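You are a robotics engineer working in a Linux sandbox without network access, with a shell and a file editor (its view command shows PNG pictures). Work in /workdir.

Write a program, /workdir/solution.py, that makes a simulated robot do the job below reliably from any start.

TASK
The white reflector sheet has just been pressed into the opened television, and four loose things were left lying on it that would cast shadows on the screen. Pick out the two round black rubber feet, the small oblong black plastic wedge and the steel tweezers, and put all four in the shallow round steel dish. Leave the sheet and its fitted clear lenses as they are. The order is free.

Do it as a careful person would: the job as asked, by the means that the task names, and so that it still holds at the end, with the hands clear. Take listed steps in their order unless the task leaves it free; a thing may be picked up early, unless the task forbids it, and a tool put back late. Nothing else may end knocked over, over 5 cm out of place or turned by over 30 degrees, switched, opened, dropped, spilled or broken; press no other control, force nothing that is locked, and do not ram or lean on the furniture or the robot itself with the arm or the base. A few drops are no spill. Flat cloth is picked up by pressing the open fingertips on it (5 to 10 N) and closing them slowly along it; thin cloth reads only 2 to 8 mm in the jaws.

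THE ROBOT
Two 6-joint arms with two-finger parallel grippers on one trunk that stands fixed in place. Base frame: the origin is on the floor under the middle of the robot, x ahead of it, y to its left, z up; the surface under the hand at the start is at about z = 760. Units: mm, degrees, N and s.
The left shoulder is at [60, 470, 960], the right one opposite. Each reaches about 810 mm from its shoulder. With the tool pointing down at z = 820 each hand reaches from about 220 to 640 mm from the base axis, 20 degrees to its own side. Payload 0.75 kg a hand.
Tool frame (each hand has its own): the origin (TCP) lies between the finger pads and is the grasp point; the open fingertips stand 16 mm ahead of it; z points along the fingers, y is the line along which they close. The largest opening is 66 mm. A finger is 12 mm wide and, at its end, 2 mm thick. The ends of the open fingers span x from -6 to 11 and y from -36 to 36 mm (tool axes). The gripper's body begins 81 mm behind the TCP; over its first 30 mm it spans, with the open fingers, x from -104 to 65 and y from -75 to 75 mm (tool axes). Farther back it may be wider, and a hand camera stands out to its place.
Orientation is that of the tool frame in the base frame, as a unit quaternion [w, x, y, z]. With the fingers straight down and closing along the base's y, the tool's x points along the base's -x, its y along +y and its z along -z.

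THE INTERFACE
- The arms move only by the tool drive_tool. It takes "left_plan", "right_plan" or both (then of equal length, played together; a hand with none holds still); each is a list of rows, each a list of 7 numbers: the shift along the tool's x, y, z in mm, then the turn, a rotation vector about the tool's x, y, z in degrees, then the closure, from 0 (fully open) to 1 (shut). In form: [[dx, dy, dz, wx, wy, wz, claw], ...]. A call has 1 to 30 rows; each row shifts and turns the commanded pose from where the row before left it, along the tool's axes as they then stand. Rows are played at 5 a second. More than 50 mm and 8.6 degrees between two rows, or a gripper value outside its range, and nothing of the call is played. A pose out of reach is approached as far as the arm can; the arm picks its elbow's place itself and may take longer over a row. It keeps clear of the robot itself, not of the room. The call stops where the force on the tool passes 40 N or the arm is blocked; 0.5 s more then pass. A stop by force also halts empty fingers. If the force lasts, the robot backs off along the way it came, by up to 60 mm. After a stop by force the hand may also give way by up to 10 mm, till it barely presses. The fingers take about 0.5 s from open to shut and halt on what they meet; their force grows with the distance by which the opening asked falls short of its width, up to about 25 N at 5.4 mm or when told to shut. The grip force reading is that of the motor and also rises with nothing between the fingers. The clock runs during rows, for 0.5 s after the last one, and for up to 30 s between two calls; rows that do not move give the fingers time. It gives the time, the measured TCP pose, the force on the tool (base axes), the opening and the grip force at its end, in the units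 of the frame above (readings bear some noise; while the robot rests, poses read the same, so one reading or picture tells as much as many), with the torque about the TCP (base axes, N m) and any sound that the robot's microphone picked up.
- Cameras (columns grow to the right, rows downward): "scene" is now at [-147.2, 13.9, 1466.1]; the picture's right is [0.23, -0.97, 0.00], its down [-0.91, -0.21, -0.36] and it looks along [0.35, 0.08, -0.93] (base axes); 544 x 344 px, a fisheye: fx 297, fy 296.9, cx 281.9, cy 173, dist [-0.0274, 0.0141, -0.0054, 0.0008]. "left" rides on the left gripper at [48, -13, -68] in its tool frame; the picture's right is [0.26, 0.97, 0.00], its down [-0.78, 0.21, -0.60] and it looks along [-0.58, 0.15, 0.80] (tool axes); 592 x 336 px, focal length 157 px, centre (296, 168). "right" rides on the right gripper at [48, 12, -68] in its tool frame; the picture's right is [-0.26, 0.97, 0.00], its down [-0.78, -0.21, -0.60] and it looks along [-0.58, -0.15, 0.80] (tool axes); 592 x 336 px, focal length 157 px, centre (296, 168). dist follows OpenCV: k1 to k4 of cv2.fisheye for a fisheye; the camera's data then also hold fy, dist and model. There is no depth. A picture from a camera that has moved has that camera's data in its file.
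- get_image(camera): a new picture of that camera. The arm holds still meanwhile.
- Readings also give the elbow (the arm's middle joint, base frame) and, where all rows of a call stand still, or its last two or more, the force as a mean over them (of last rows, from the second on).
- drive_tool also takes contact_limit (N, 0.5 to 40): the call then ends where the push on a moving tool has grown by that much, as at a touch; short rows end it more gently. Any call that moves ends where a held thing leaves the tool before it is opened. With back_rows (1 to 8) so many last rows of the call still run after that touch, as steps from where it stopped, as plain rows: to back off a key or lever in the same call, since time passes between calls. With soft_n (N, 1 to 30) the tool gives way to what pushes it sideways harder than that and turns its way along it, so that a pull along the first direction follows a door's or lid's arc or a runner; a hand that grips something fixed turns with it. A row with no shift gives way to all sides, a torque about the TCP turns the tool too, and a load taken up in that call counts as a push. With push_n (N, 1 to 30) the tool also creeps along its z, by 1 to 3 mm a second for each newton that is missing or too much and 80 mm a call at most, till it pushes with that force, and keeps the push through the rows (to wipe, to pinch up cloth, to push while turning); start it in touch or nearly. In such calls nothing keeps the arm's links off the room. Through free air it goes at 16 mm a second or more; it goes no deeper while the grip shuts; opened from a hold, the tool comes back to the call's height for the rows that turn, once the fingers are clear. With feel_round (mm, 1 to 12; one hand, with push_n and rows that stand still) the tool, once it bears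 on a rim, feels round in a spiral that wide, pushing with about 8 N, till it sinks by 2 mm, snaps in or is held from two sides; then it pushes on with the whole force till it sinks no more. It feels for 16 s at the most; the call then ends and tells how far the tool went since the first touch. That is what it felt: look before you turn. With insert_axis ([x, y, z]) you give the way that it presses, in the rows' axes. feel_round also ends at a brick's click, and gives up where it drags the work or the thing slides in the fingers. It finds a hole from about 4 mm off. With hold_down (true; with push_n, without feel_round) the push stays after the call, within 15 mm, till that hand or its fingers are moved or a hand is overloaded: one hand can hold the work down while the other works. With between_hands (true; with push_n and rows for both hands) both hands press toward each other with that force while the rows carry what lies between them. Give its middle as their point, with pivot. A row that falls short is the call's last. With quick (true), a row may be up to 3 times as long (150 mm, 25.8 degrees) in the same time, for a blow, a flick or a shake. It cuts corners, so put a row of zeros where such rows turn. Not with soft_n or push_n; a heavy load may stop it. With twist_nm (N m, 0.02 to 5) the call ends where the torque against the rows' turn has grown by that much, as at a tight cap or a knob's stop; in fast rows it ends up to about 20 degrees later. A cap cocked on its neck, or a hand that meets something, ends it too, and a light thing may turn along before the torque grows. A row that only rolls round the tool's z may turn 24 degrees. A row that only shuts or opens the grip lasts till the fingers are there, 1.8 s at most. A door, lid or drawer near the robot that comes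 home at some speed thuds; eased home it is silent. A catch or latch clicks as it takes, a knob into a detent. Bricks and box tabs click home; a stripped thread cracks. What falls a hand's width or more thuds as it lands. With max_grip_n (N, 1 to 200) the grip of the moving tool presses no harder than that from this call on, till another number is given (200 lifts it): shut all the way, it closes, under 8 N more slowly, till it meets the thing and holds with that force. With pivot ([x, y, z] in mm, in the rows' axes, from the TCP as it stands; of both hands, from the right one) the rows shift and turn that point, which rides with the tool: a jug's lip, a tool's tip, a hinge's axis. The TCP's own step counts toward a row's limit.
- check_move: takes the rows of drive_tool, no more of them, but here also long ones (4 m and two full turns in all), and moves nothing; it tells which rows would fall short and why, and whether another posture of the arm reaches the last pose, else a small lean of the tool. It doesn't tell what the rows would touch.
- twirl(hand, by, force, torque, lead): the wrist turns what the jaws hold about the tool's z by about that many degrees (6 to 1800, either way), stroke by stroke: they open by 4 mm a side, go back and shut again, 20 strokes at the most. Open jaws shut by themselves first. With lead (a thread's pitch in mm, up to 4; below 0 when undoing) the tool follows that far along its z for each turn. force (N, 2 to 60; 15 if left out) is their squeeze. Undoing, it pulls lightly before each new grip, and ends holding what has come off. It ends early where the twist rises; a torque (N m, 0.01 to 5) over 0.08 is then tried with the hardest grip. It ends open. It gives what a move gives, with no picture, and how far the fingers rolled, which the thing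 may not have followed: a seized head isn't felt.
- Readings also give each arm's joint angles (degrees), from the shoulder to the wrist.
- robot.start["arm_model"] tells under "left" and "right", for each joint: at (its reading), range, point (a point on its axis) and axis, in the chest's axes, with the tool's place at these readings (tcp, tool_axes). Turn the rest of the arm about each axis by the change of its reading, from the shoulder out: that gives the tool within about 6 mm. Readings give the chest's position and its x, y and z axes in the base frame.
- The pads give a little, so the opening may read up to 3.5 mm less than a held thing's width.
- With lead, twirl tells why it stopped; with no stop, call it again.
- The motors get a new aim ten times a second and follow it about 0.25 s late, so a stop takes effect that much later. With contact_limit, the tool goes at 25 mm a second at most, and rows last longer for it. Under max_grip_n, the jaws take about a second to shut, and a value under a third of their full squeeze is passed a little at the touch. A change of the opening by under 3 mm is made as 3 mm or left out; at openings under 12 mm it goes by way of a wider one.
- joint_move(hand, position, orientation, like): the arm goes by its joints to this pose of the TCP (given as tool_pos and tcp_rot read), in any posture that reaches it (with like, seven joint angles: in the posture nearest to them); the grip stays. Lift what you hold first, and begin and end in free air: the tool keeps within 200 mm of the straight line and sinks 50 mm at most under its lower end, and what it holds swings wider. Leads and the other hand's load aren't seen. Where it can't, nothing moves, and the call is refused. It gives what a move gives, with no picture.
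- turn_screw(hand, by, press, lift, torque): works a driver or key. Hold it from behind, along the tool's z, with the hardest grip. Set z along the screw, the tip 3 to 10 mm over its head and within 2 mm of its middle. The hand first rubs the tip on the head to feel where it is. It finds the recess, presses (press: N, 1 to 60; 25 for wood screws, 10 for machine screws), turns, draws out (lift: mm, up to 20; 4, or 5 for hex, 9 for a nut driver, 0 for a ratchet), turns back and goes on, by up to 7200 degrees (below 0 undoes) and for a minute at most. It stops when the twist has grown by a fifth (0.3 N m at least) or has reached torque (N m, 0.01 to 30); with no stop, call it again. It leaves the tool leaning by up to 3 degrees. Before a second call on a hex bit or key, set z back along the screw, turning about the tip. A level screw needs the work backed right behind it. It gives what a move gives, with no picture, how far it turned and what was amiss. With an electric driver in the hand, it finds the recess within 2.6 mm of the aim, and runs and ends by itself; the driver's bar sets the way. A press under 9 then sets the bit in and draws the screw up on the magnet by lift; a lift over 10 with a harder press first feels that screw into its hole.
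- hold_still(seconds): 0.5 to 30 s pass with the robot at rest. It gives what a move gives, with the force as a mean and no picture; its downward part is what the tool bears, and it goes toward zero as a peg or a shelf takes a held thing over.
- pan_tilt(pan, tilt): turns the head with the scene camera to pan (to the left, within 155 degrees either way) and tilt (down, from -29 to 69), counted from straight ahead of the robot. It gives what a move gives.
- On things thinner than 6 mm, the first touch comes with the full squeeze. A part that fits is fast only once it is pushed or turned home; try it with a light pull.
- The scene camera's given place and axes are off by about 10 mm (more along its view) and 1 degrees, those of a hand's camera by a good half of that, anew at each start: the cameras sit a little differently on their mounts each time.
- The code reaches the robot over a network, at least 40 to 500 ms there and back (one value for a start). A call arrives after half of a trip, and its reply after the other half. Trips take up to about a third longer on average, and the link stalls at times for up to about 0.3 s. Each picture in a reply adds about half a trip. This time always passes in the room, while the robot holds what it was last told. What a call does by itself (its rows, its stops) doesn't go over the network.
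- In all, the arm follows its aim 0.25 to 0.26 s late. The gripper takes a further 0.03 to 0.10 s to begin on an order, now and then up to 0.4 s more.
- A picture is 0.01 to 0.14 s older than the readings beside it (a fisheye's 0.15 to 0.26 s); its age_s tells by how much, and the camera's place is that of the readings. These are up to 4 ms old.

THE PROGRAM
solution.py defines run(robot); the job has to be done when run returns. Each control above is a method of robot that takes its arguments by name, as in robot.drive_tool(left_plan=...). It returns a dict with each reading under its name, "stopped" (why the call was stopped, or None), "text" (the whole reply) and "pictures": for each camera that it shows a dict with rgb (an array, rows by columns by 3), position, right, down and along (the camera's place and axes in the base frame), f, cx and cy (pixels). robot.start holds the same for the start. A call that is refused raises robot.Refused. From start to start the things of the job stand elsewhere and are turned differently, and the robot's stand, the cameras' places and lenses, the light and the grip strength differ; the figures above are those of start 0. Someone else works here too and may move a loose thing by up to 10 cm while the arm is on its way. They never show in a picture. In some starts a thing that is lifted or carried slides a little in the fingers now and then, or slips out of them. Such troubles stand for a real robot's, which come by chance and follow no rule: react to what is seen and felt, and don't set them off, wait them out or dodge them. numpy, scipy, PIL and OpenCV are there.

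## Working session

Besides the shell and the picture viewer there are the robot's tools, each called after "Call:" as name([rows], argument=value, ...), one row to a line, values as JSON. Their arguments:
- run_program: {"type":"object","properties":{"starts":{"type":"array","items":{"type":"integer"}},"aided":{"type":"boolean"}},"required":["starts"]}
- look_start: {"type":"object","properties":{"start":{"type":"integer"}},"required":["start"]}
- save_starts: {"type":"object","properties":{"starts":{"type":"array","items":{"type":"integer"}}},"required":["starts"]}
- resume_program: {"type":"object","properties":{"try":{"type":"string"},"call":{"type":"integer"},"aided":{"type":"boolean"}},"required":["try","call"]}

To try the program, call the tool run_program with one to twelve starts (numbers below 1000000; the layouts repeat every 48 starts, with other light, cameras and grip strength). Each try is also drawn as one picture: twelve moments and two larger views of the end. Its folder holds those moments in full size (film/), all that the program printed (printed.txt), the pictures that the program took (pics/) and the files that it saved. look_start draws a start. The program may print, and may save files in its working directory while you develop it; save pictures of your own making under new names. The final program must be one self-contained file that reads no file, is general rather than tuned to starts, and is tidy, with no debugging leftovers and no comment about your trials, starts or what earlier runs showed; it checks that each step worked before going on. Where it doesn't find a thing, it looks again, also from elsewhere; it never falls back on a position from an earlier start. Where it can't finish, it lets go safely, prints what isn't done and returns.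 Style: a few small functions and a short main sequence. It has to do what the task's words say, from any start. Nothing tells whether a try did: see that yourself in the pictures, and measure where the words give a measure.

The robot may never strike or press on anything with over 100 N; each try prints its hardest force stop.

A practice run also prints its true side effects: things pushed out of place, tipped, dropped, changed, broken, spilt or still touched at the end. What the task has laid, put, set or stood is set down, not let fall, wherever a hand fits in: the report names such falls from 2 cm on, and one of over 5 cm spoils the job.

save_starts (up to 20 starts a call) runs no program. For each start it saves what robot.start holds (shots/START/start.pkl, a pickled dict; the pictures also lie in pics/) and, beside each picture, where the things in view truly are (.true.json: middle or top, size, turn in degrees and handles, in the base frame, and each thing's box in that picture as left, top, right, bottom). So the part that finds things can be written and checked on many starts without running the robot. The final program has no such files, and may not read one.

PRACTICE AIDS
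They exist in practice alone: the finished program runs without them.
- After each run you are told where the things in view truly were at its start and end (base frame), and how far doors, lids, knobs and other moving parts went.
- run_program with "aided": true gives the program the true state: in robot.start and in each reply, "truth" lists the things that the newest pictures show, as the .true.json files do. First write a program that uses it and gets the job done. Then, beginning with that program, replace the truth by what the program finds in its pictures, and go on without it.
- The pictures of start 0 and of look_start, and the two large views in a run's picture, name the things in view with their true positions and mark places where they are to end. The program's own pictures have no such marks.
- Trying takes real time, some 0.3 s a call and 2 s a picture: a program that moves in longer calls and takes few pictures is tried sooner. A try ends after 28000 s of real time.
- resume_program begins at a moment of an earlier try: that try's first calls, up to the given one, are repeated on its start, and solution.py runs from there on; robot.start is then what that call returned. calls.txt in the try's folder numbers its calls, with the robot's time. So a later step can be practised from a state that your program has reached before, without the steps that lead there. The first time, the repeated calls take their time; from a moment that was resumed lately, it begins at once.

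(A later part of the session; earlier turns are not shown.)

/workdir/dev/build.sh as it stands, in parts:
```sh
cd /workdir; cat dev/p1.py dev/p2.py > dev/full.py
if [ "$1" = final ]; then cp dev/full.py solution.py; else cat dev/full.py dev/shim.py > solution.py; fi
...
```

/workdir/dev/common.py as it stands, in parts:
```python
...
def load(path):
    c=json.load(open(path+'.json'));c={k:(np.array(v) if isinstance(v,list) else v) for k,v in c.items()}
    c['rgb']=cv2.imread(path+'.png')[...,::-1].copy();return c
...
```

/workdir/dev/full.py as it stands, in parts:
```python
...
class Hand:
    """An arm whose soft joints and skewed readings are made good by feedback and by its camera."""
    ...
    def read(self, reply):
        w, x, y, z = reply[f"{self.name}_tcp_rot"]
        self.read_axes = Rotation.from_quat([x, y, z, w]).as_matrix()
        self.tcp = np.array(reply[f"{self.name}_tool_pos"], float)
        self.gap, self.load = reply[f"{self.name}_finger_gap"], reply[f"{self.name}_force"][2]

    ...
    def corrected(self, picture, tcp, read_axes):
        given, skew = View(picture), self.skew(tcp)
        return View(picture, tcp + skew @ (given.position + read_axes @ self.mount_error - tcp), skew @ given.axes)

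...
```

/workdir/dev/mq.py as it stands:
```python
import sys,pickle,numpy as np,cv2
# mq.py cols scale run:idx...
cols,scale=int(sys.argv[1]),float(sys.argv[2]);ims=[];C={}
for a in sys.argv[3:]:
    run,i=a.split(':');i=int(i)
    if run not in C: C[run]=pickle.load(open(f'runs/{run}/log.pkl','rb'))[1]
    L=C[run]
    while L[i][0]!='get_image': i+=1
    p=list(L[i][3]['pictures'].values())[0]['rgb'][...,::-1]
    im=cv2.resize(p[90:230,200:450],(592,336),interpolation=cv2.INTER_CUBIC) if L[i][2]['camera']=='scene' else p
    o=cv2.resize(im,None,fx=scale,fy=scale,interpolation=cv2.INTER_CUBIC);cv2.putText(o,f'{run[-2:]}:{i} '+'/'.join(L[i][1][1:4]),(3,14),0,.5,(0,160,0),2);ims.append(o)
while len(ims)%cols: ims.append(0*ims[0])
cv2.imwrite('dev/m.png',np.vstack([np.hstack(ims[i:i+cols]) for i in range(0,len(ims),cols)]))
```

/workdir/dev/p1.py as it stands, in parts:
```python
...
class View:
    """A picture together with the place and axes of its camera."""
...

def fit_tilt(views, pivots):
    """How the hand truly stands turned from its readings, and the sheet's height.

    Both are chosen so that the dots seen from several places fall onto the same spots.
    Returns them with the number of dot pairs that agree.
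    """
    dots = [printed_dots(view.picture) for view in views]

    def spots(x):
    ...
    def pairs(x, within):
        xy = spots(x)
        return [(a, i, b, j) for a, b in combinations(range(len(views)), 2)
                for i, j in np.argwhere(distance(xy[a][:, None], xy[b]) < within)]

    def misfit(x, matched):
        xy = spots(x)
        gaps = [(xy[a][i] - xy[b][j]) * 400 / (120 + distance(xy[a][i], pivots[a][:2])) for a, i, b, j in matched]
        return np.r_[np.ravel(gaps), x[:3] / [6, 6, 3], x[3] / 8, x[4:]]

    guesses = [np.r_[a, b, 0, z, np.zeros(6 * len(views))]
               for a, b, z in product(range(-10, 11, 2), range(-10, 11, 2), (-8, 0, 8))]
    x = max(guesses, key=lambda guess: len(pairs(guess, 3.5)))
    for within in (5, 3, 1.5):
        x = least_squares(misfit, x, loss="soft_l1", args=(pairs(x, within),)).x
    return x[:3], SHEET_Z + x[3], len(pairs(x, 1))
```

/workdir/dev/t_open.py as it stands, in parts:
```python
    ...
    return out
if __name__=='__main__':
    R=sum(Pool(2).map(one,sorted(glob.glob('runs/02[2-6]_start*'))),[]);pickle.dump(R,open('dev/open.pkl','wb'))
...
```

Call:
run_program(starts=[17,18,19,21,22,23], aided=true)

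```text
start 17: the program ran to its end; ended at 379 s after 250 calls; force stops 0; side effects: none; picture: runs/027_start17/film.png
truly, at the start (base frame, mm): steel screw dish middle [537.0, -356.0, 774.0], turned -55.0 degrees; rubber foot middle [500.0, -1.0, 776.0], turned -90.0 degrees; rubber foot middle [500.0, 40.0, 775.0], turned -88.0 degrees; steel tweezers middle [489.0, 92.0, 773.0], turned -4.0 degrees; sprung leg of the steel tweezers middle [488.0, 92.0, 776.0], turned to 3.4 degrees (shut 0.0, open 4.0); white reflector sheet middle [501.0, 199.0, 782.0], its own corners [[301.0, 548.0, 809.0], [301.0, -148.0, 809.0], [702.0, -148.0, 808.0], [702.0, 548.0, 808.0]], 100% lying open; opened television middle [500.0, 198.0, 788.0], turned -90.0 degrees; red probe of the LED tester middle [650.0, -273.0, 766.0], turned -98.0 degrees; heart pattern blanket middle [685.0, 93.0, 761.0], its own corners [[310.0, 583.0, 761.0], [310.0, -365.0, 761.0], [1060.0, -365.0, 761.0], [1060.0, 432.0, 761.0]], 100% lying open
truly, at the end (base frame, mm): black plastic wedge middle [544.0, -374.0, 770.0], turned -168.0 degrees; steel screw dish middle [543.0, -351.0, 774.0], turned -54.0 degrees; rubber foot middle [562.0, -340.0, 770.0], turned -122.0 degrees; rubber foot middle [531.0, -334.0, 770.0], turned -113.0 degrees; steel tweezers middle [566.0, -347.0, 781.0], turned 11.0 degrees; sprung leg of the steel tweezers middle [565.0, -347.0, 784.0], turned to 3.4 degrees (shut 0.0, open 4.0); white reflector sheet middle [502.0, 198.0, 782.0], its own corners [[301.0, 546.0, 809.0], [302.0, -149.0, 808.0], [703.0, -148.0, 810.0], [702.0, 547.0, 808.0]], 100% lying open; opened television middle [500.0, 198.0, 788.0], turned -90.0 degrees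; black lead of the multimeter middle [449.0, 588.0, 746.0]; red lead of the multimeter middle [489.0, 589.0, 758.0]; red probe of the LED tester middle [650.0, -273.0, 766.0], turned -98.0 degrees; black probe of the LED tester middle [679.0, -273.0, 766.0], turned -98.0 degrees
truly, parts that move: sprung leg of the steel tweezers turns from 0 (shut) to 4 (open) degrees: 3.4 at the start, 3.2 to 3.4 on the way, 3.4 at the end; top drawer of the chest slides from 0 (shut) to 380 (open) mm: 0 at the start, 0 to 0 on the way, 0 at the end; second drawer of the chest slides from 0 (shut) to 380 (open) mm: 0 at the start, 0 to 0 on the way, 0 at the end
All four things lie in the dish.

start 18: the program ran to its end; ended at 899 s after 561 calls; force stops 0; side effects: none; picture: runs/027_start18/film.png
truly, at the start (base frame, mm): black plastic wedge middle [441.0, 0.0, 777.0], turned -82.0 degrees; steel screw dish middle [477.0, -286.0, 774.0], turned -43.0 degrees; rubber foot middle [450.0, 49.0, 776.0], turned -89.0 degrees; rubber foot middle [450.0, 90.0, 775.0], turned -87.0 degrees; steel tweezers middle [439.0, 142.0, 773.0], turned -4.0 degrees; white reflector sheet middle [451.0, 249.0, 782.0], its own corners [[251.0, 598.0, 809.0], [251.0, -98.0, 809.0], [652.0, -98.0, 808.0], [652.0, 598.0, 808.0]], 100% lying open; opened television middle [450.0, 248.0, 788.0], turned -90.0 degrees; sprung leg of the steel tweezers middle [438.0, 142.0, 776.0], turned to 3.4 degrees (shut 0.0, open 4.0); heart pattern blanket middle [635.0, 143.0, 761.0], its own corners [[260.0, 633.0, 761.0], [260.0, -315.0, 761.0], [1010.0, -315.0, 761.0], [1010.0, 482.0, 761.0]], 100% lying open; red probe of the LED tester middle [600.0, -223.0, 766.0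], turned -98.0 degrees
truly, at the end (base frame, mm): black plastic wedge middle [488.0, -300.0, 770.0], turned -163.0 degrees; steel screw dish middle [480.0, -277.0, 774.0], turned -45.0 degrees; rubber foot middle [495.0, -264.0, 770.0], turned -145.0 degrees; rubber foot middle [344.0, 46.0, 776.0], turned 93.0 degrees; steel tweezers middle [501.0, -271.0, 781.0], turned 19.0 degrees; sprung leg of the steel tweezers middle [500.0, -271.0, 784.0], turned to 3.4 degrees (shut 0.0, open 4.0); white reflector sheet middle [453.0, 250.0, 782.0], its own corners [[252.0, 598.0, 808.0], [254.0, -97.0, 808.0], [654.0, -96.0, 809.0], [653.0, 600.0, 809.0]], 100% lying open; opened television middle [451.0, 249.0, 788.0], turned -90.0 degrees; black lead of the multimeter middle [399.0, 638.0, 746.0]; red probe of the LED tester middle [601.0, -223.0, 766.0], turned -98.0 degrees; red lead of the multimeter middle [439.0, 639.0, 758.0]; black probe of the LED tester middle [630.0, -223.0, 766.0], turned -98.0 degrees
truly, parts that move: sprung leg of the steel tweezers turns from 0 (shut) to 4 (open) degrees: 3.4 at the start, 1.7 to 3.5 on the way, 3.4 at the end; top drawer of the chest slides from 0 (shut) to 380 (open) mm: 0 at the start, 0 to 0 on the way, 0 at the end
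Trying again: the right hand does not hold the foot
Trying again: the right hand does not hold the foot
Trying again: the right hand does not hold the foot
Trying again: the right hand does not hold the foot
Trying again: the right hand does not hold the foot
Trying again: the right hand does not hold the foot
Trying again: the right hand does not hold the foot
Trying again: the right hand does not hold the foot
Trying again: the right hand does not hold the foot
Trying again: the right hand does not hold the foot
Trying again: the right hand does not hold the foot
Trying again: the right hand does not hold the foot
Trying again: the right hand does not hold the foot
Trying again: the right hand does not hold the foot
Trying again: the right hand does not hold the foot
Not done: the dish shows 2 of the 3 black things, and the tweezers.

start 19: the program ran to its end; ended at 432 s after 323 calls; force stops 0; side effects: none; picture: runs/027_start19/film.png
truly, at the start (base frame, mm): black plastic wedge middle [491.0, 50.0, 777.0], turned -83.0 degrees; steel screw dish middle [489.0, -181.0, 774.0], turned -17.0 degrees; steel tweezers middle [489.0, 192.0, 773.0], turned -4.0 degrees; white reflector sheet middle [501.0, 299.0, 782.0], its own corners [[301.0, 648.0, 809.0], [301.0, -48.0, 809.0], [702.0, -48.0, 808.0], [702.0, 648.0, 808.0]], 100% lying open; sprung leg of the steel tweezers middle [488.0, 192.0, 776.0], turned to 3.4 degrees (shut 0.0, open 4.0); opened television middle [500.0, 298.0, 788.0], turned -90.0 degrees; heart pattern blanket middle [685.0, 193.0, 761.0], its own corners [[310.0, 683.0, 761.0], [310.0, -265.0, 761.0], [1060.0, -265.0, 761.0], [1060.0, 532.0, 761.0]], 100% lying open; red probe of the LED tester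 middle [650.0, -172.0, 766.0], turned -98.0 degrees; black probe of the LED tester middle [680.0, -172.0, 766.0], turned -98.0 degrees
truly, at the end (base frame, mm): black plastic wedge middle [499.0, -204.0, 770.0], turned 26.0 degrees; steel screw dish middle [490.0, -187.0, 774.0], turned -12.0 degrees; rubber foot middle [505.0, -169.0, 770.0], turned -88.0 degrees; rubber foot middle [471.0, -175.0, 770.0], turned -106.0 degrees; steel tweezers middle [512.0, -180.0, 781.0], turned 26.0 degrees; white reflector sheet middle [502.0, 300.0, 782.0], its own corners [[301.0, 648.0, 808.0], [302.0, -47.0, 808.0], [703.0, -47.0, 809.0], [702.0, 649.0, 809.0]], 100% lying open; opened television middle [500.0, 299.0, 788.0], turned -90.0 degrees; sprung leg of the steel tweezers middle [511.0, -181.0, 784.0], turned to 3.4 degrees (shut 0.0, open 4.0); black lead of the multimeter middle [449.0, 688.0, 746.0]; red probe of the LED tester middle [650.0, -173.0, 766.0], turned -98.0 degrees; red lead of the multimeter middle [489.0, 690.0, 758.0]; black probe of the LED tester middle [680.0, -172.0, 766.0], turned -98.0 degrees
truly, parts that move: sprung leg of the steel tweezers turns from 0 (shut) to 4 (open) degrees: 3.4 at the start, 1.9 to 3.4 on the way, 3.4 at the end; top drawer of the chest slides from 0 (shut) to 380 (open) mm: 0 at the start, 0 to 0 on the way, 0 at the end
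All four things lie in the dish.

start 21: the program ran to its end; ended at 328 s after 258 calls; force stops 0; side effects: none; picture: runs/027_start21/film.png
truly, at the start (base frame, mm): black plastic wedge middle [391.0, 0.0, 777.0], turned -82.0 degrees; steel screw dish middle [335.0, -210.0, 774.0], turned -117.0 degrees; rubber foot middle [400.0, 50.0, 776.0], turned -89.0 degrees; rubber foot middle [400.0, 90.0, 775.0], turned -89.0 degrees; steel tweezers middle [389.0, 142.0, 773.0], turned -4.0 degrees; sprung leg of the steel tweezers middle [388.0, 142.0, 776.0], turned to 3.4 degrees (shut 0.0, open 4.0); white reflector sheet middle [401.0, 249.0, 782.0], its own corners [[201.0, 598.0, 809.0], [201.0, -98.0, 809.0], [602.0, -98.0, 808.0], [602.0, 598.0, 808.0]], 100% lying open; opened television middle [400.0, 248.0, 788.0], turned -90.0 degrees; red probe of the LED tester middle [550.0, -223.0, 766.0], turned -98.0 degrees; black probe of the LED tester middle [580.0, -223.0, 766.0], turned -98.0 degrees; heart pattern blanket middle [585.0, 143.0, 761.0], its own corners [[210.0, 633.0, 761.0], [210.0, -315.0, 761.0], [960.0, -315.0, 761.0], [960.0, 482.0, 761.0]], 100% lying open
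truly, at the end (base frame, mm): black plastic wedge middle [340.0, -225.0, 770.0], turned -156.0 degrees; steel screw dish middle [332.0, -199.0, 774.0], turned -118.0 degrees; rubber foot middle [348.0, -189.0, 770.0], turned -124.0 degrees; rubber foot middle [318.0, -193.0, 770.0], turned -129.0 degrees; steel tweezers middle [355.0, -193.0, 781.0], turned 23.0 degrees; sprung leg of the steel tweezers middle [354.0, -194.0, 784.0], turned to 3.4 degrees (shut 0.0, open 4.0); white reflector sheet middle [403.0, 248.0, 782.0], its own corners [[201.0, 597.0, 808.0], [203.0, -99.0, 808.0], [604.0, -98.0, 809.0], [602.0, 598.0, 809.0]], 100% lying open; opened television middle [401.0, 249.0, 788.0], turned -90.0 degrees; red probe of the LED tester middle [550.0, -223.0, 766.0], turned -98.0 degrees; black probe of the LED tester middle [580.0, -223.0, 766.0], turned -98.0 degrees; black stand foot of the television middle [664.0, 379.0, 768.0], turned -164.0 degrees; heart pattern blanket middle [585.0, 143.0, 761.0], its own corners [[210.0, 633.0, 761.0], [210.0, -315.0, 761.0], [960.0, -315.0, 761.0], [960.0, 482.0, 761.0]], 100% lying open
truly, parts that move: sprung leg of the steel tweezers turns from 0 (shut) to 4 (open) degrees: 3.4 at the start, 3.3 to 3.6 on the way, 3.4 at the end
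All four things lie in the dish.

start 22: the program ran to its end; ended at 391 s after 292 calls; force stops 0; side effects: none; picture: runs/027_start22/film.png
truly, at the start (base frame, mm): black plastic wedge middle [391.0, 50.0, 777.0], turned -82.0 degrees; steel screw dish middle [348.0, -238.0, 774.0], turned 0.0 degrees; rubber foot middle [400.0, 100.0, 776.0], turned -90.0 degrees; rubber foot middle [400.0, 140.0, 775.0], turned -87.0 degrees; steel tweezers middle [389.0, 192.0, 773.0], turned -4.0 degrees; sprung leg of the steel tweezers middle [388.0, 192.0, 776.0], turned to 3.4 degrees (shut 0.0, open 4.0); red probe of the LED tester middle [550.0, -173.0, 766.0], turned -98.0 degrees; white reflector sheet middle [401.0, 299.0, 782.0], its own corners [[201.0, 648.0, 809.0], [201.0, -48.0, 809.0], [602.0, -48.0, 808.0], [602.0, 648.0, 808.0]], 100% lying open; opened television middle [400.0, 298.0, 788.0], turned -90.0 degrees; black probe of the LED tester middle [580.0, -173.0, 766.0], turned -98.0 degrees; heart pattern blanket middle [585.0, 193.0, 761.0], its own corners [[210.0, 683.0, 761.0], [210.0, -265.0, 761.0], [960.0, -265.0, 761.0], [960.0, 532.0, 761.0]], 100% lying open
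truly, at the end (base frame, mm): black plastic wedge middle [349.0, -263.0, 770.0], turned -148.0 degrees; steel screw dish middle [346.0, -248.0, 774.0], turned 1.0 degrees; rubber foot middle [358.0, -226.0, 770.0], turned -96.0 degrees; rubber foot middle [327.0, -236.0, 770.0], turned -105.0 degrees; steel tweezers middle [367.0, -239.0, 781.0], turned 29.0 degrees; sprung leg of the steel tweezers middle [366.0, -240.0, 784.0], turned to 3.4 degrees (shut 0.0, open 4.0); white reflector sheet middle [402.0, 301.0, 782.0], its own corners [[201.0, 649.0, 808.0], [202.0, -46.0, 809.0], [602.0, -46.0, 808.0], [602.0, 650.0, 809.0]], 100% lying open; opened television middle [400.0, 299.0, 788.0], turned -90.0 degrees; red probe of the LED tester middle [550.0, -173.0, 766.0], turned -98.0 degrees; black probe of the LED tester middle [580.0, -173.0, 766.0], turned -98.0 degrees; black lead of the multimeter middle [349.0, 688.0, 746.0]; heart pattern blanket middle [585.0, 193.0, 761.0], its own corners [[210.0, 683.0, 761.0], [210.0, -265.0, 761.0], [960.0, -265.0, 761.0], [960.0, 532.0, 761.0]], 100% lying open; white diffuser plate middle [585.0, -595.0, 761.0], turned 0.0 degrees; black stand foot of the television middle [664.0, 429.0, 768.0], turned -164.0 degrees
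truly, parts that move: sprung leg of the steel tweezers turns from 0 (shut) to 4 (open) degrees: 3.4 at the start, 3.2 to 3.4 on the way, 3.4 at the end
All four things lie in the dish.

start 23: the program ran to its end; ended at 362 s after 289 calls; force stops 0; side effects: none; picture: runs/027_start23/film.png
truly, at the start (base frame, mm): black plastic wedge middle [441.0, 0.0, 777.0], turned -82.0 degrees; steel screw dish middle [439.0, -191.0, 774.0], turned 10.0 degrees; rubber foot middle [450.0, 50.0, 776.0], turned -90.0 degrees; rubber foot middle [450.0, 90.0, 775.0], turned -87.0 degrees; steel tweezers middle [439.0, 142.0, 773.0], turned -4.0 degrees; sprung leg of the steel tweezers middle [438.0, 142.0, 776.0], turned to 3.4 degrees (shut 0.0, open 4.0); white reflector sheet middle [451.0, 249.0, 782.0], its own corners [[251.0, 598.0, 809.0], [251.0, -98.0, 809.0], [652.0, -98.0, 808.0], [652.0, 598.0, 808.0]], 100% lying open; opened television middle [450.0, 248.0, 788.0], turned -90.0 degrees; heart pattern blanket middle [635.0, 143.0, 761.0], its own corners [[260.0, 633.0, 761.0], [260.0, -315.0, 761.0], [1010.0, -315.0, 761.0], [1010.0, 482.0, 761.0]], 100% lying open; red probe of the LED tester middle [600.0, -222.0, 766.0], turned -98.0 degrees; black probe of the LED tester middle [630.0, -222.0, 766.0], turned -98.0 degrees
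truly, at the end (base frame, mm): black plastic wedge middle [444.0, -212.0, 770.0], turned -156.0 degrees; steel screw dish middle [442.0, -187.0, 774.0], turned 9.0 degrees; rubber foot middle [457.0, -174.0, 770.0], turned -109.0 degrees; rubber foot middle [423.0, -179.0, 770.0], turned -95.0 degrees; steel tweezers middle [463.0, -182.0, 781.0], turned 22.0 degrees; sprung leg of the steel tweezers middle [462.0, -182.0, 784.0], turned to 3.4 degrees (shut 0.0, open 4.0); white reflector sheet middle [453.0, 249.0, 782.0], its own corners [[251.0, 598.0, 808.0], [253.0, -98.0, 808.0], [654.0, -97.0, 810.0], [652.0, 599.0, 809.0]], 100% lying open; opened television middle [450.0, 249.0, 788.0], turned -90.0 degrees; red probe of the LED tester middle [600.0, -222.0, 766.0], turned -98.0 degrees; black lead of the multimeter middle [399.0, 638.0, 746.0]; red lead of the multimeter middle [439.0, 639.0, 758.0]; black probe of the LED tester middle [630.0, -222.0, 766.0], turned -98.0 degrees
truly, parts that move: sprung leg of the steel tweezers turns from 0 (shut) to 4 (open) degrees: 3.4 at the start, 3.3 to 3.5 on the way, 3.4 at the end; top drawer of the chest slides from 0 (shut) to 380 (open) mm: 0 at the start, 0 to 0 on the way, 0 at the end
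All four things lie in the dish.
```

```bash
cd /workdir; python dev/lg.py 027_start18 | grep PIC | cut -c1-170 | awk '{k=$6$7$8$9$10; if(k!=p) print; p=k}' | sed -n '5,45p' | sed 's/W\[[^]]*\] //; s/D\[[^]]*\] //'; python dev/lg.py 027_start18 | grep -B1 "pick/fingers" | grep fingers | cut -c1-140
```

```text
71 PIC right move/pick/straddle/follow/look 777.9 F[453,52,775] F[452,92,775] T[441,144,773]
77 PIC scene survey None F[454,58,776] F[452,92,775] T[441,144,773]
94 PIC right move/pick/straddle/follow/look 777.9 F[455,59,775] F[452,92,775] T[441,145,773]
100 PIC scene survey None F[451,64,776] F[450,92,775] T[439,144,773]
117 PIC right move/pick/straddle/follow/look 777.9 F[452,65,775] F[451,93,775] T[440,145,773]
126 PIC right move/put_in_dish/look 777.9 F[484,-279,806] F[452,92,775] T[441,145,773]
137 PIC scene survey None F[493,-272,770] F[452,92,775] T[441,145,773]
165 PIC left move/pick/straddle/follow/look 772.9 F[493,-272,770] F[452,91,775] T[441,144,773]
183 PIC scene survey None F[493,-272,770] F[324,26,777] T[441,143,773]
187 PIC right move/pick/sight/views_round/look 777.9 F[324,26,777] T[441,143,773]
200 PIC right move/pick/straddle/follow/look 782.7 F[324,27,775] T[442,144,773]
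206 PIC scene survey None F[324,27,777] T[441,144,773]
208 PIC right check_dish/hover_over_dish/views_round/look 782.7 F[493,-272,770] F[324,27,777] T[441,144,773]
210 PIC right move/pick/sight/views_round/look 782.7 F[324,27,777] T[441,144,773]
224 PIC right move/pick/straddle/follow/look 782.6 F[324,28,775] T[442,144,773]
230 PIC scene survey None F[324,27,777] T[441,144,773]
232 PIC right check_dish/hover_over_dish/views_round/look 782.6 F[493,-272,770] F[324,27,777] T[441,144,773]
234 PIC right move/pick/sight/views_round/look 782.6 F[324,27,777] T[441,144,773]
248 PIC right move/pick/straddle/follow/look 783.6 F[324,28,775] T[442,144,773]
254 PIC scene survey None F[324,28,777] T[441,144,773]
256 PIC right check_dish/hover_over_dish/views_round/look 783.6 F[493,-272,770] F[324,28,777] T[441,144,773]
259 PIC left move/pick/sight/views_round/look 772.9 F[493,-272,770] T[441,144,773]
272 PIC left move/pick/straddle/follow/look 772.5 F[493,-272,770] T[442,144,773]
285 PIC scene survey None F[493,-272,770] T[412,31,773]
289 PIC right move/pick/sight/views_round/look 783.6 F[324,28,777] T[412,31,773]
304 PIC right move/pick/straddle/follow/look 783.6 F[324,29,777] T[412,32,773]
314 PIC right move/put_in_dish/look 783.6 F[493,-272,770] T[518,-275,818]
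327 PIC scene survey None F[496,-266,770] T[519,-266,784]
329 PIC right check_dish/hover_over_dish/views_round/look 783.6 F[496,-265,770] T[517,-266,784]
331 PIC right move/pick/sight/views_round/look 783.6 F[325,28,777] T[515,-267,783]
333 PIC right move/pick/follow/look 783.6 F[325,28,777] T[514,-268,783]
338 PIC right move/pick/straddle/follow/look 783.6 F[325,28,777] T[512,-268,783]
344 PIC right move/pick/straddle/follow/look 783.2 F[325,29,775] T[509,-269,782]
350 PIC scene survey None F[325,29,777] T[506,-270,781]
352 PIC right check_dish/hover_over_dish/views_round/look 783.2 F[496,-265,770] T[505,-270,781]
354 PIC right move/pick/sight/views_round/look 783.2 F[325,29,777] T[504,-271,781]
356 PIC right move/pick/follow/look 783.2 F[325,29,777] T[503,-271,781]
361 PIC right move/pick/straddle/follow/look 783.2 F[325,29,777] T[502,-271,781]
367 PIC right move/pick/straddle/follow/look 782.9 F[324,29,775] T[502,-271,781]
373 PIC scene survey None F[324,29,777] T[502,-271,781]
375 PIC right check_dish/hover_over_dish/views_round/look 782.9 F[495,-265,770] T[501,-271,781]
33 51 r move/pick/fingers [440.7  -4.8 788.3] lag [1.6 2.9 8.2] r [ 0.4 -0.4  0.2] F [-3.2 -3.5  5.8] g 9.0  
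72 112 r move/pick/fingers [441.9  43.2 787.8] lag [3.2 2.6 7.3] r [ 0.5 -0.6  0.1] F [5.6 7.3 6.3] g 0.0  
95 150 r move/pick/fingers [443.7  46.3 785.9] lag [0.2 2.6 6.5] r [ 0.  -0.5  0.1] F [-0.2  0.2  4. ] g 0.0  
118 189 r move/pick/fingers [439.2  62.4 786.3] lag [1.  1.9 7. ] r [ 0.2 -0.4 -0.2] F [-5.6 -9.9  3.6] g 16.8  
166 262 l move/pick/fingers [450.2  86.9 788.9] lag [-0.2 -1.   7. ] r [-0.3 -0.3 -0.2] F [-13.1  11.5   3. ] g 17.2  
201 318 r move/pick/fingers [320.6  22.4 798.3] lag [0.1 0.4 6.5] r [ 0.4 -0.6 -0.3] F [-2.4 -5.5  2.8] g 0.0  
225 357 r move/pick/fingers [320.8  20.6 795.7] lag [-0.4 -0.6  4. ] r [-0.2 -0.4 -0. ] F [ 0.4 -1.2  3.8] g 0.0  
249 395 r move/pick/fingers [319.2  20.4 797.8] lag [-0.1 -0.5  5.1] r [-0.3 -0.6 -0.3] F [ -8.7 -19.    2.4] g 0.0  
273 433 l move/pick/fingers [427.6 143.4 788.4] lag [ 0.2 -1.8  7. ] r [-0.5 -0.3 -0.1] F [ 2.1 -3.   3.6] g 9.0  
305 484 r move/pick/fingers [385.9   6.1 788. ] lag [-0.   1.8  6.8] r [ 0.1 -0.4 -0.2] F [-6.  -8.8  3.4] g 8.6  
345 548 r move/pick/fingers [320.3  23.5 798.9] lag [0.4 1.8 6.6] r [ 0.  -0.7 -0.2] F [-4.6 -9.7  2.6] g 0.0  
368 585 r move/pick/fingers [321.3  21.6 797. ] lag [0.5 1.3 5. ] r [-0.5 -0.7 -0.1] F [ -9.  -17.6   2.2] g 0.0  
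391 622 r move/pick/fingers [320.8  23.6 797.8] lag [1.5 1.7 6.1] r [-0.3 -0.6 -0.1] F [ -6.2 -12.    2.3] g 0.0  
415 662 r move/pick/fingers [321.1  23.5 798.9] lag [1.7 3.  6.8] r [ 0.  -0.6 -0.3] F [-3.9 -6.2  2.4] g 0.0  
438 699 r move/pick/fingers [319.4  22.6 796.5] lag [1.5 1.8 4.7] r [-0.3 -0.6 -0.6] F [ -7.7 -15.6   1.9] g 0.0  
461 737 r move/pick/fingers [320.9  23.1 798.2] lag [1.9 1.7 6.6] r [ 0.1 -0.9 -0.2] F [0.3 0.1 5.3] g 0.0  
485 775 r move/pick/fingers [320.   22.7 798.3] lag [2.5 0.  6.4] r [ 0.2 -0.8 -0.4] F [ -5.6 -12.2   2.6] g 0.0  
508 813 r move/pick/fingers [321.6  21.4 796.9] lag [ 2.6 -1.   5.5] r [ 0.1 -0.8 -0.1] F [2.3 4.3 4.4] g 0.0  
531 849 r move/pick/fingers [316.3  26.7 799.8] lag [2.  0.1 5.4] r [-0.  -0.8 -0.2] F [ -6.5 -11.4   3.3] g 0.0  
556 890 r move/pick/fingers [331.4  37.8 791.3] lag [3.5 0.1 5.4] r [-0.1 -0.8 -0.4] F [2.7 4.5 3.4] g 0.0  
```

```bash
cd /workdir; cat > dev/t_calv.py <<'E'
import sys,pickle,glob;sys.path.insert(0,'dev');from full import *
np.set_printoptions(precision=1,suppress=True,linewidth=200)
for run in sys.argv[1:]:
    st,L=pickle.load(open(f'runs/{run}/log.pkl','rb'));o=run
    for n in('right','left'):
        s=[e[4] for e in L if e[4] and e[4]['name']==n and e[4]['calibrated']]
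        if s: o+=f" | {n[0]} mount {s[0]['mount_error']} tilt {s[0]['tilt']} z "+' '.join('%.0f'%z for z in list(dict.fromkeys(round(x['sheet_z'],1) for x in s))[:6])
    print(o)
E
python dev/t_calv.py $(cd runs; ls -d 026* 027* 023*); python dev/mq.py 3 0.8 027_start18:32 027_start18:71 027_start18:94 027_start18:117 027_start18:200 027_start18:5
```

```text
023_start10 | r mount [-0.9  3.6  6. ] tilt [ 0.7 -0.2  4.3] z 771 770 770 770 770 | l mount [-2.6  0.4 -1.6] tilt [ 0.4  0.5 -1.8] z 772 773 773 773
023_start11 | r mount [-10.6  -6.    2. ] tilt [ 0.7 -0.9  2.8] z 774 775 774 774 775 | l mount [-6.4  0.8 -3.1] tilt [-1.2  0.3 -0.2] z 770 771 772
023_start12 | r mount [-1.   4.   1.3] tilt [ 3.9 -0.4  1.3] z 772 772 772 773 773 772 | l mount [ 5.9  0.7 -3.4] tilt [-3.   1.4  5.3] z 769 772
023_start13
023_start15
023_start5 | r mount [-4.9 -1.1 -1. ] tilt [ 1.4 -1.7 -5. ] z 771 770 769 768 770 | l mount [-3.5 -4.3 -1.4] tilt [-1.1  0.1 -1.3] z 771 773
023_start6 | r mount [ 1.3 -4.1 -1.9] tilt [-6.1 -0.4  4.1] z 775 781 782 778 776 777 | l mount [ 1.   0.1 -6.6] tilt [-2.9 -2.   0.7] z 770 770 771
023_start8 | r mount [-3.5 -1.1 -0.3] tilt [ 3.7  0.5 -2.6] z 768 771 770 770 771 | l mount [-0.5  1.4  3.2] tilt [-0.2 -1.  -0.3] z 771 771 771 772
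026_start13 | r mount [ 0.6  6.2 -1.1] tilt [-0.7  1.3 -3.4] z 774 775 778 778 776 776 | l mount [-0.1  3.9  2.2] tilt [ 1.6  3.1 -1.3] z 771 775 774 774
026_start15 | r mount [-2.7 -9.8 -3.9] tilt [-1.1  0.7 -2.5] z 772 771 773 774 773 | l mount [-3.2  3.2  6.6] tilt [ 2.9  1.3 -3.7] z 772 774
026_start16 | r mount [ 1.3 -0.2  9.1] tilt [-5.3  1.7  2.5] z 772 776 782 782 776 | l mount [ 1.4 -1.9 -8.6] tilt [-1.1 -2.   3. ] z 774 771 771 773 773
026_start17 | r mount [-3.7  3.3 -4.1] tilt [1.1 1.4 0.5] z 772 776 778 775 773 | l mount [1.8 4.5 0.8] tilt [-6.8  0.2  5.4] z 771 770 770 773
026_start18 | r mount [1.1 0.6 1.8] tilt [ 4.  -1.  -7.4] z 770 768 773 772 | l mount [-0.3  0.3  0.4] tilt [-0.2  0.9 -1.3] z 772 773 773 772
027_start17 | r mount [-4.2  3.2 -3.4] tilt [1.1 1.4 0.6] z 771 772 775 771 774 | l mount [4.2 4.5 2.6] tilt [-6.  -0.2  6.7] z 768 770 774
027_start18 | r mount [1.2 0.6 1.9] tilt [ 5.3  5.  -3.2] z 778 783 783 784 783 783 | l mount [0.1 0.6 0.7] tilt [-0.2  1.  -1.3] z 772 773 772
027_start19 | r mount [-8.2  4.7 -2.5] tilt [-1.   0.9  1.2] z 774 773 773 774 774 | l mount [-4.1 -1.2  5.5] tilt [0.2 0.5 2.1] z 771 772 772 772 772
027_start21 | r mount [ 3.2  3.9 -1.9] tilt [ 3.1 -1.3  1.5] z 772 772 772 772 | l mount [-2.2 -1.8  5.4] tilt [-2.1 -0.3  1.9] z 771 772 772
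027_start22 | r mount [ 0.6 -5.1 -2.4] tilt [-3.6  0.8 -0.7] z 776 780 777 776 | l mount [ 2.8 -0.5 -0.7] tilt [-1.  -1.6 -1.3] z 772 771 771 771
027_start23 | r mount [-8.2 -3.6  1.1] tilt [ 1.8 -0.6  0.4] z 771 770 771 771 771 | l mount [-9.6 -2.7  8.6] tilt [-1.1  0.8 -2. ] z 773 774 773
```

View /workdir/dev/m.png

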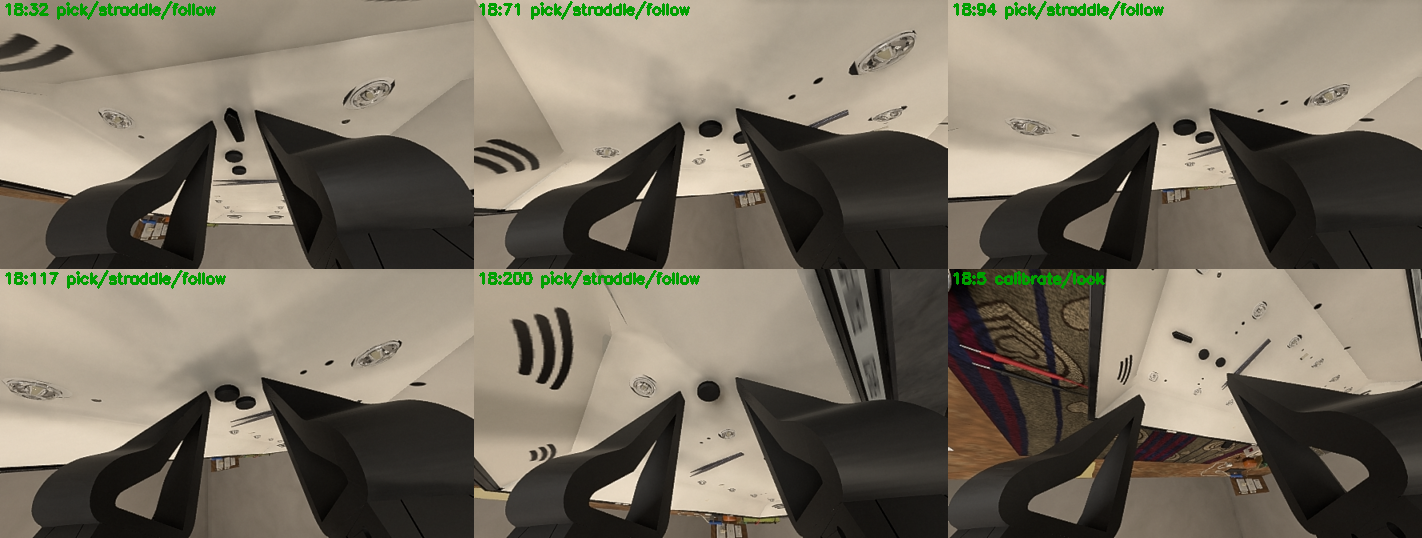

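```bash
cd /workdir; cat > dev/t_fit.py <<'E'
import sys,pickle,glob,time;sys.path.insert(0,'dev');from full import *
import full
from multiprocessing import Pool
np.set_printoptions(precision=1,suppress=True,linewidth=200)
def sets(run):
    st,L=pickle.load(open(f'{run}/log.pkl','rb'));out=[]
    for n in('right','left'):
        E=[e for e in L if e[0]=='get_image' and 'calibrate' in e[1] and e[4]['name']==n][-5:]
        S=[e[4] for e in L if e[4] and e[4]['name']==n and e[4]['calibrated']]
        if not S: continue
        zs=list(dict.fromkeys(round(x['sheet_z'],1) for x in S))
        h=Hand.__new__(Hand);vars(h).update(S[0]);h.tilt=np.zeros(3)
        views=[h.corrected(e[3]['pictures'][n],e[4]['tcp'],e[4]['read_axes']) for e in E]
        out.append((run[5:]+n[0],[(v.picture,v.position,v.axes) for v in views],[e[4]['tcp'] for e in E],zs,E[0][3]['truth']))
    return out
if __name__=='__main__':
    R=sum(Pool(2).map(sets,sorted(glob.glob('runs/02[2367]_start*'))),[]);pickle.dump(R,open('dev/cal.pkl','wb'));print(len(R))
E
python dev/t_fit.py; cat > dev/t.py <<'E'
import sys,pickle,time;sys.path.insert(0,'dev');from full import *
from multiprocessing import Pool
np.set_printoptions(precision=1,suppress=True,linewidth=200)
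src=open('dev/p1.py').read();src=src[src.index('def fit_tilt'):]
src=src[:src.index('    x = max(guesses')]+'''
    out=[]
    for x in sorted(guesses,key=lambda guess:-len(pairs(guess,3.5)))[:6]:
        n0=len(pairs(x,3.5))
        for within in (5, 3, 1.5):
            x = least_squares(misfit, x, loss="soft_l1", args=(pairs(x, within),)).x
        out.append((n0,len(pairs(x,1)),x[:4].round(1),round(float(np.sum(x[4:]**2)),1)))
    return out,[len(d) for d in dots]
'''
exec(src)
def one(r):
    t=time.process_time();out,nd=fit_tilt([View(*v) for v in r[1]],r[2]);b=max(out,key=lambda o:o[1])
    same=np.abs(b[2]-out[0][2]).max()<1.5
    return f'{r[0]} {nd} first {out[0]}'+('' if same else f' BEST {b}')+f' touch {r[3][1:2]}' if not same or out[0][1]<25 or '18' in r[0] else None
if __name__=='__main__':
    R=pickle.load(open('dev/cal.pkl','rb'))
    print('\n'.join(x.replace('array','').replace('np.float64','') for x in Pool(2).map(one,R) if x))
E
time python dev/t.py
```

```text
46
026_start16l [5, 7, 7, 8, 3] first (19, 24, ([-2.2, -0.6,  3. ,  1.8]), 3.9) touch [(771.2)]
026_start18r [10, 9, 6, 5, 7] first (9, 42, ([ 3.4,  2.4, -7.4, -1.9]), 6.9) touch [(768.4)]
026_start18l [10, 9, 6, 9, 9] first (69, 69, ([ 0.5,  0.7, -1.3, -0.4]), 0.5) touch [(773.0)]
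027_start18r [11, 8, 8, 6, 9] first (9, 12, ([-0.4,  7.3, -3.2,  5.9]), 15.0) BEST (9, 43, ([ 3.2,  2.5, -7.3, -2.2]), 7.5) touch [(782.7)]
027_start18l [9, 8, 6, 10, 9] first (69, 69, ([ 0.6,  0.9, -1.3, -0.3]), 0.8) touch [(772.9)]
real	0m53.228s
user	1m42.583s
sys	0m0.499s
```

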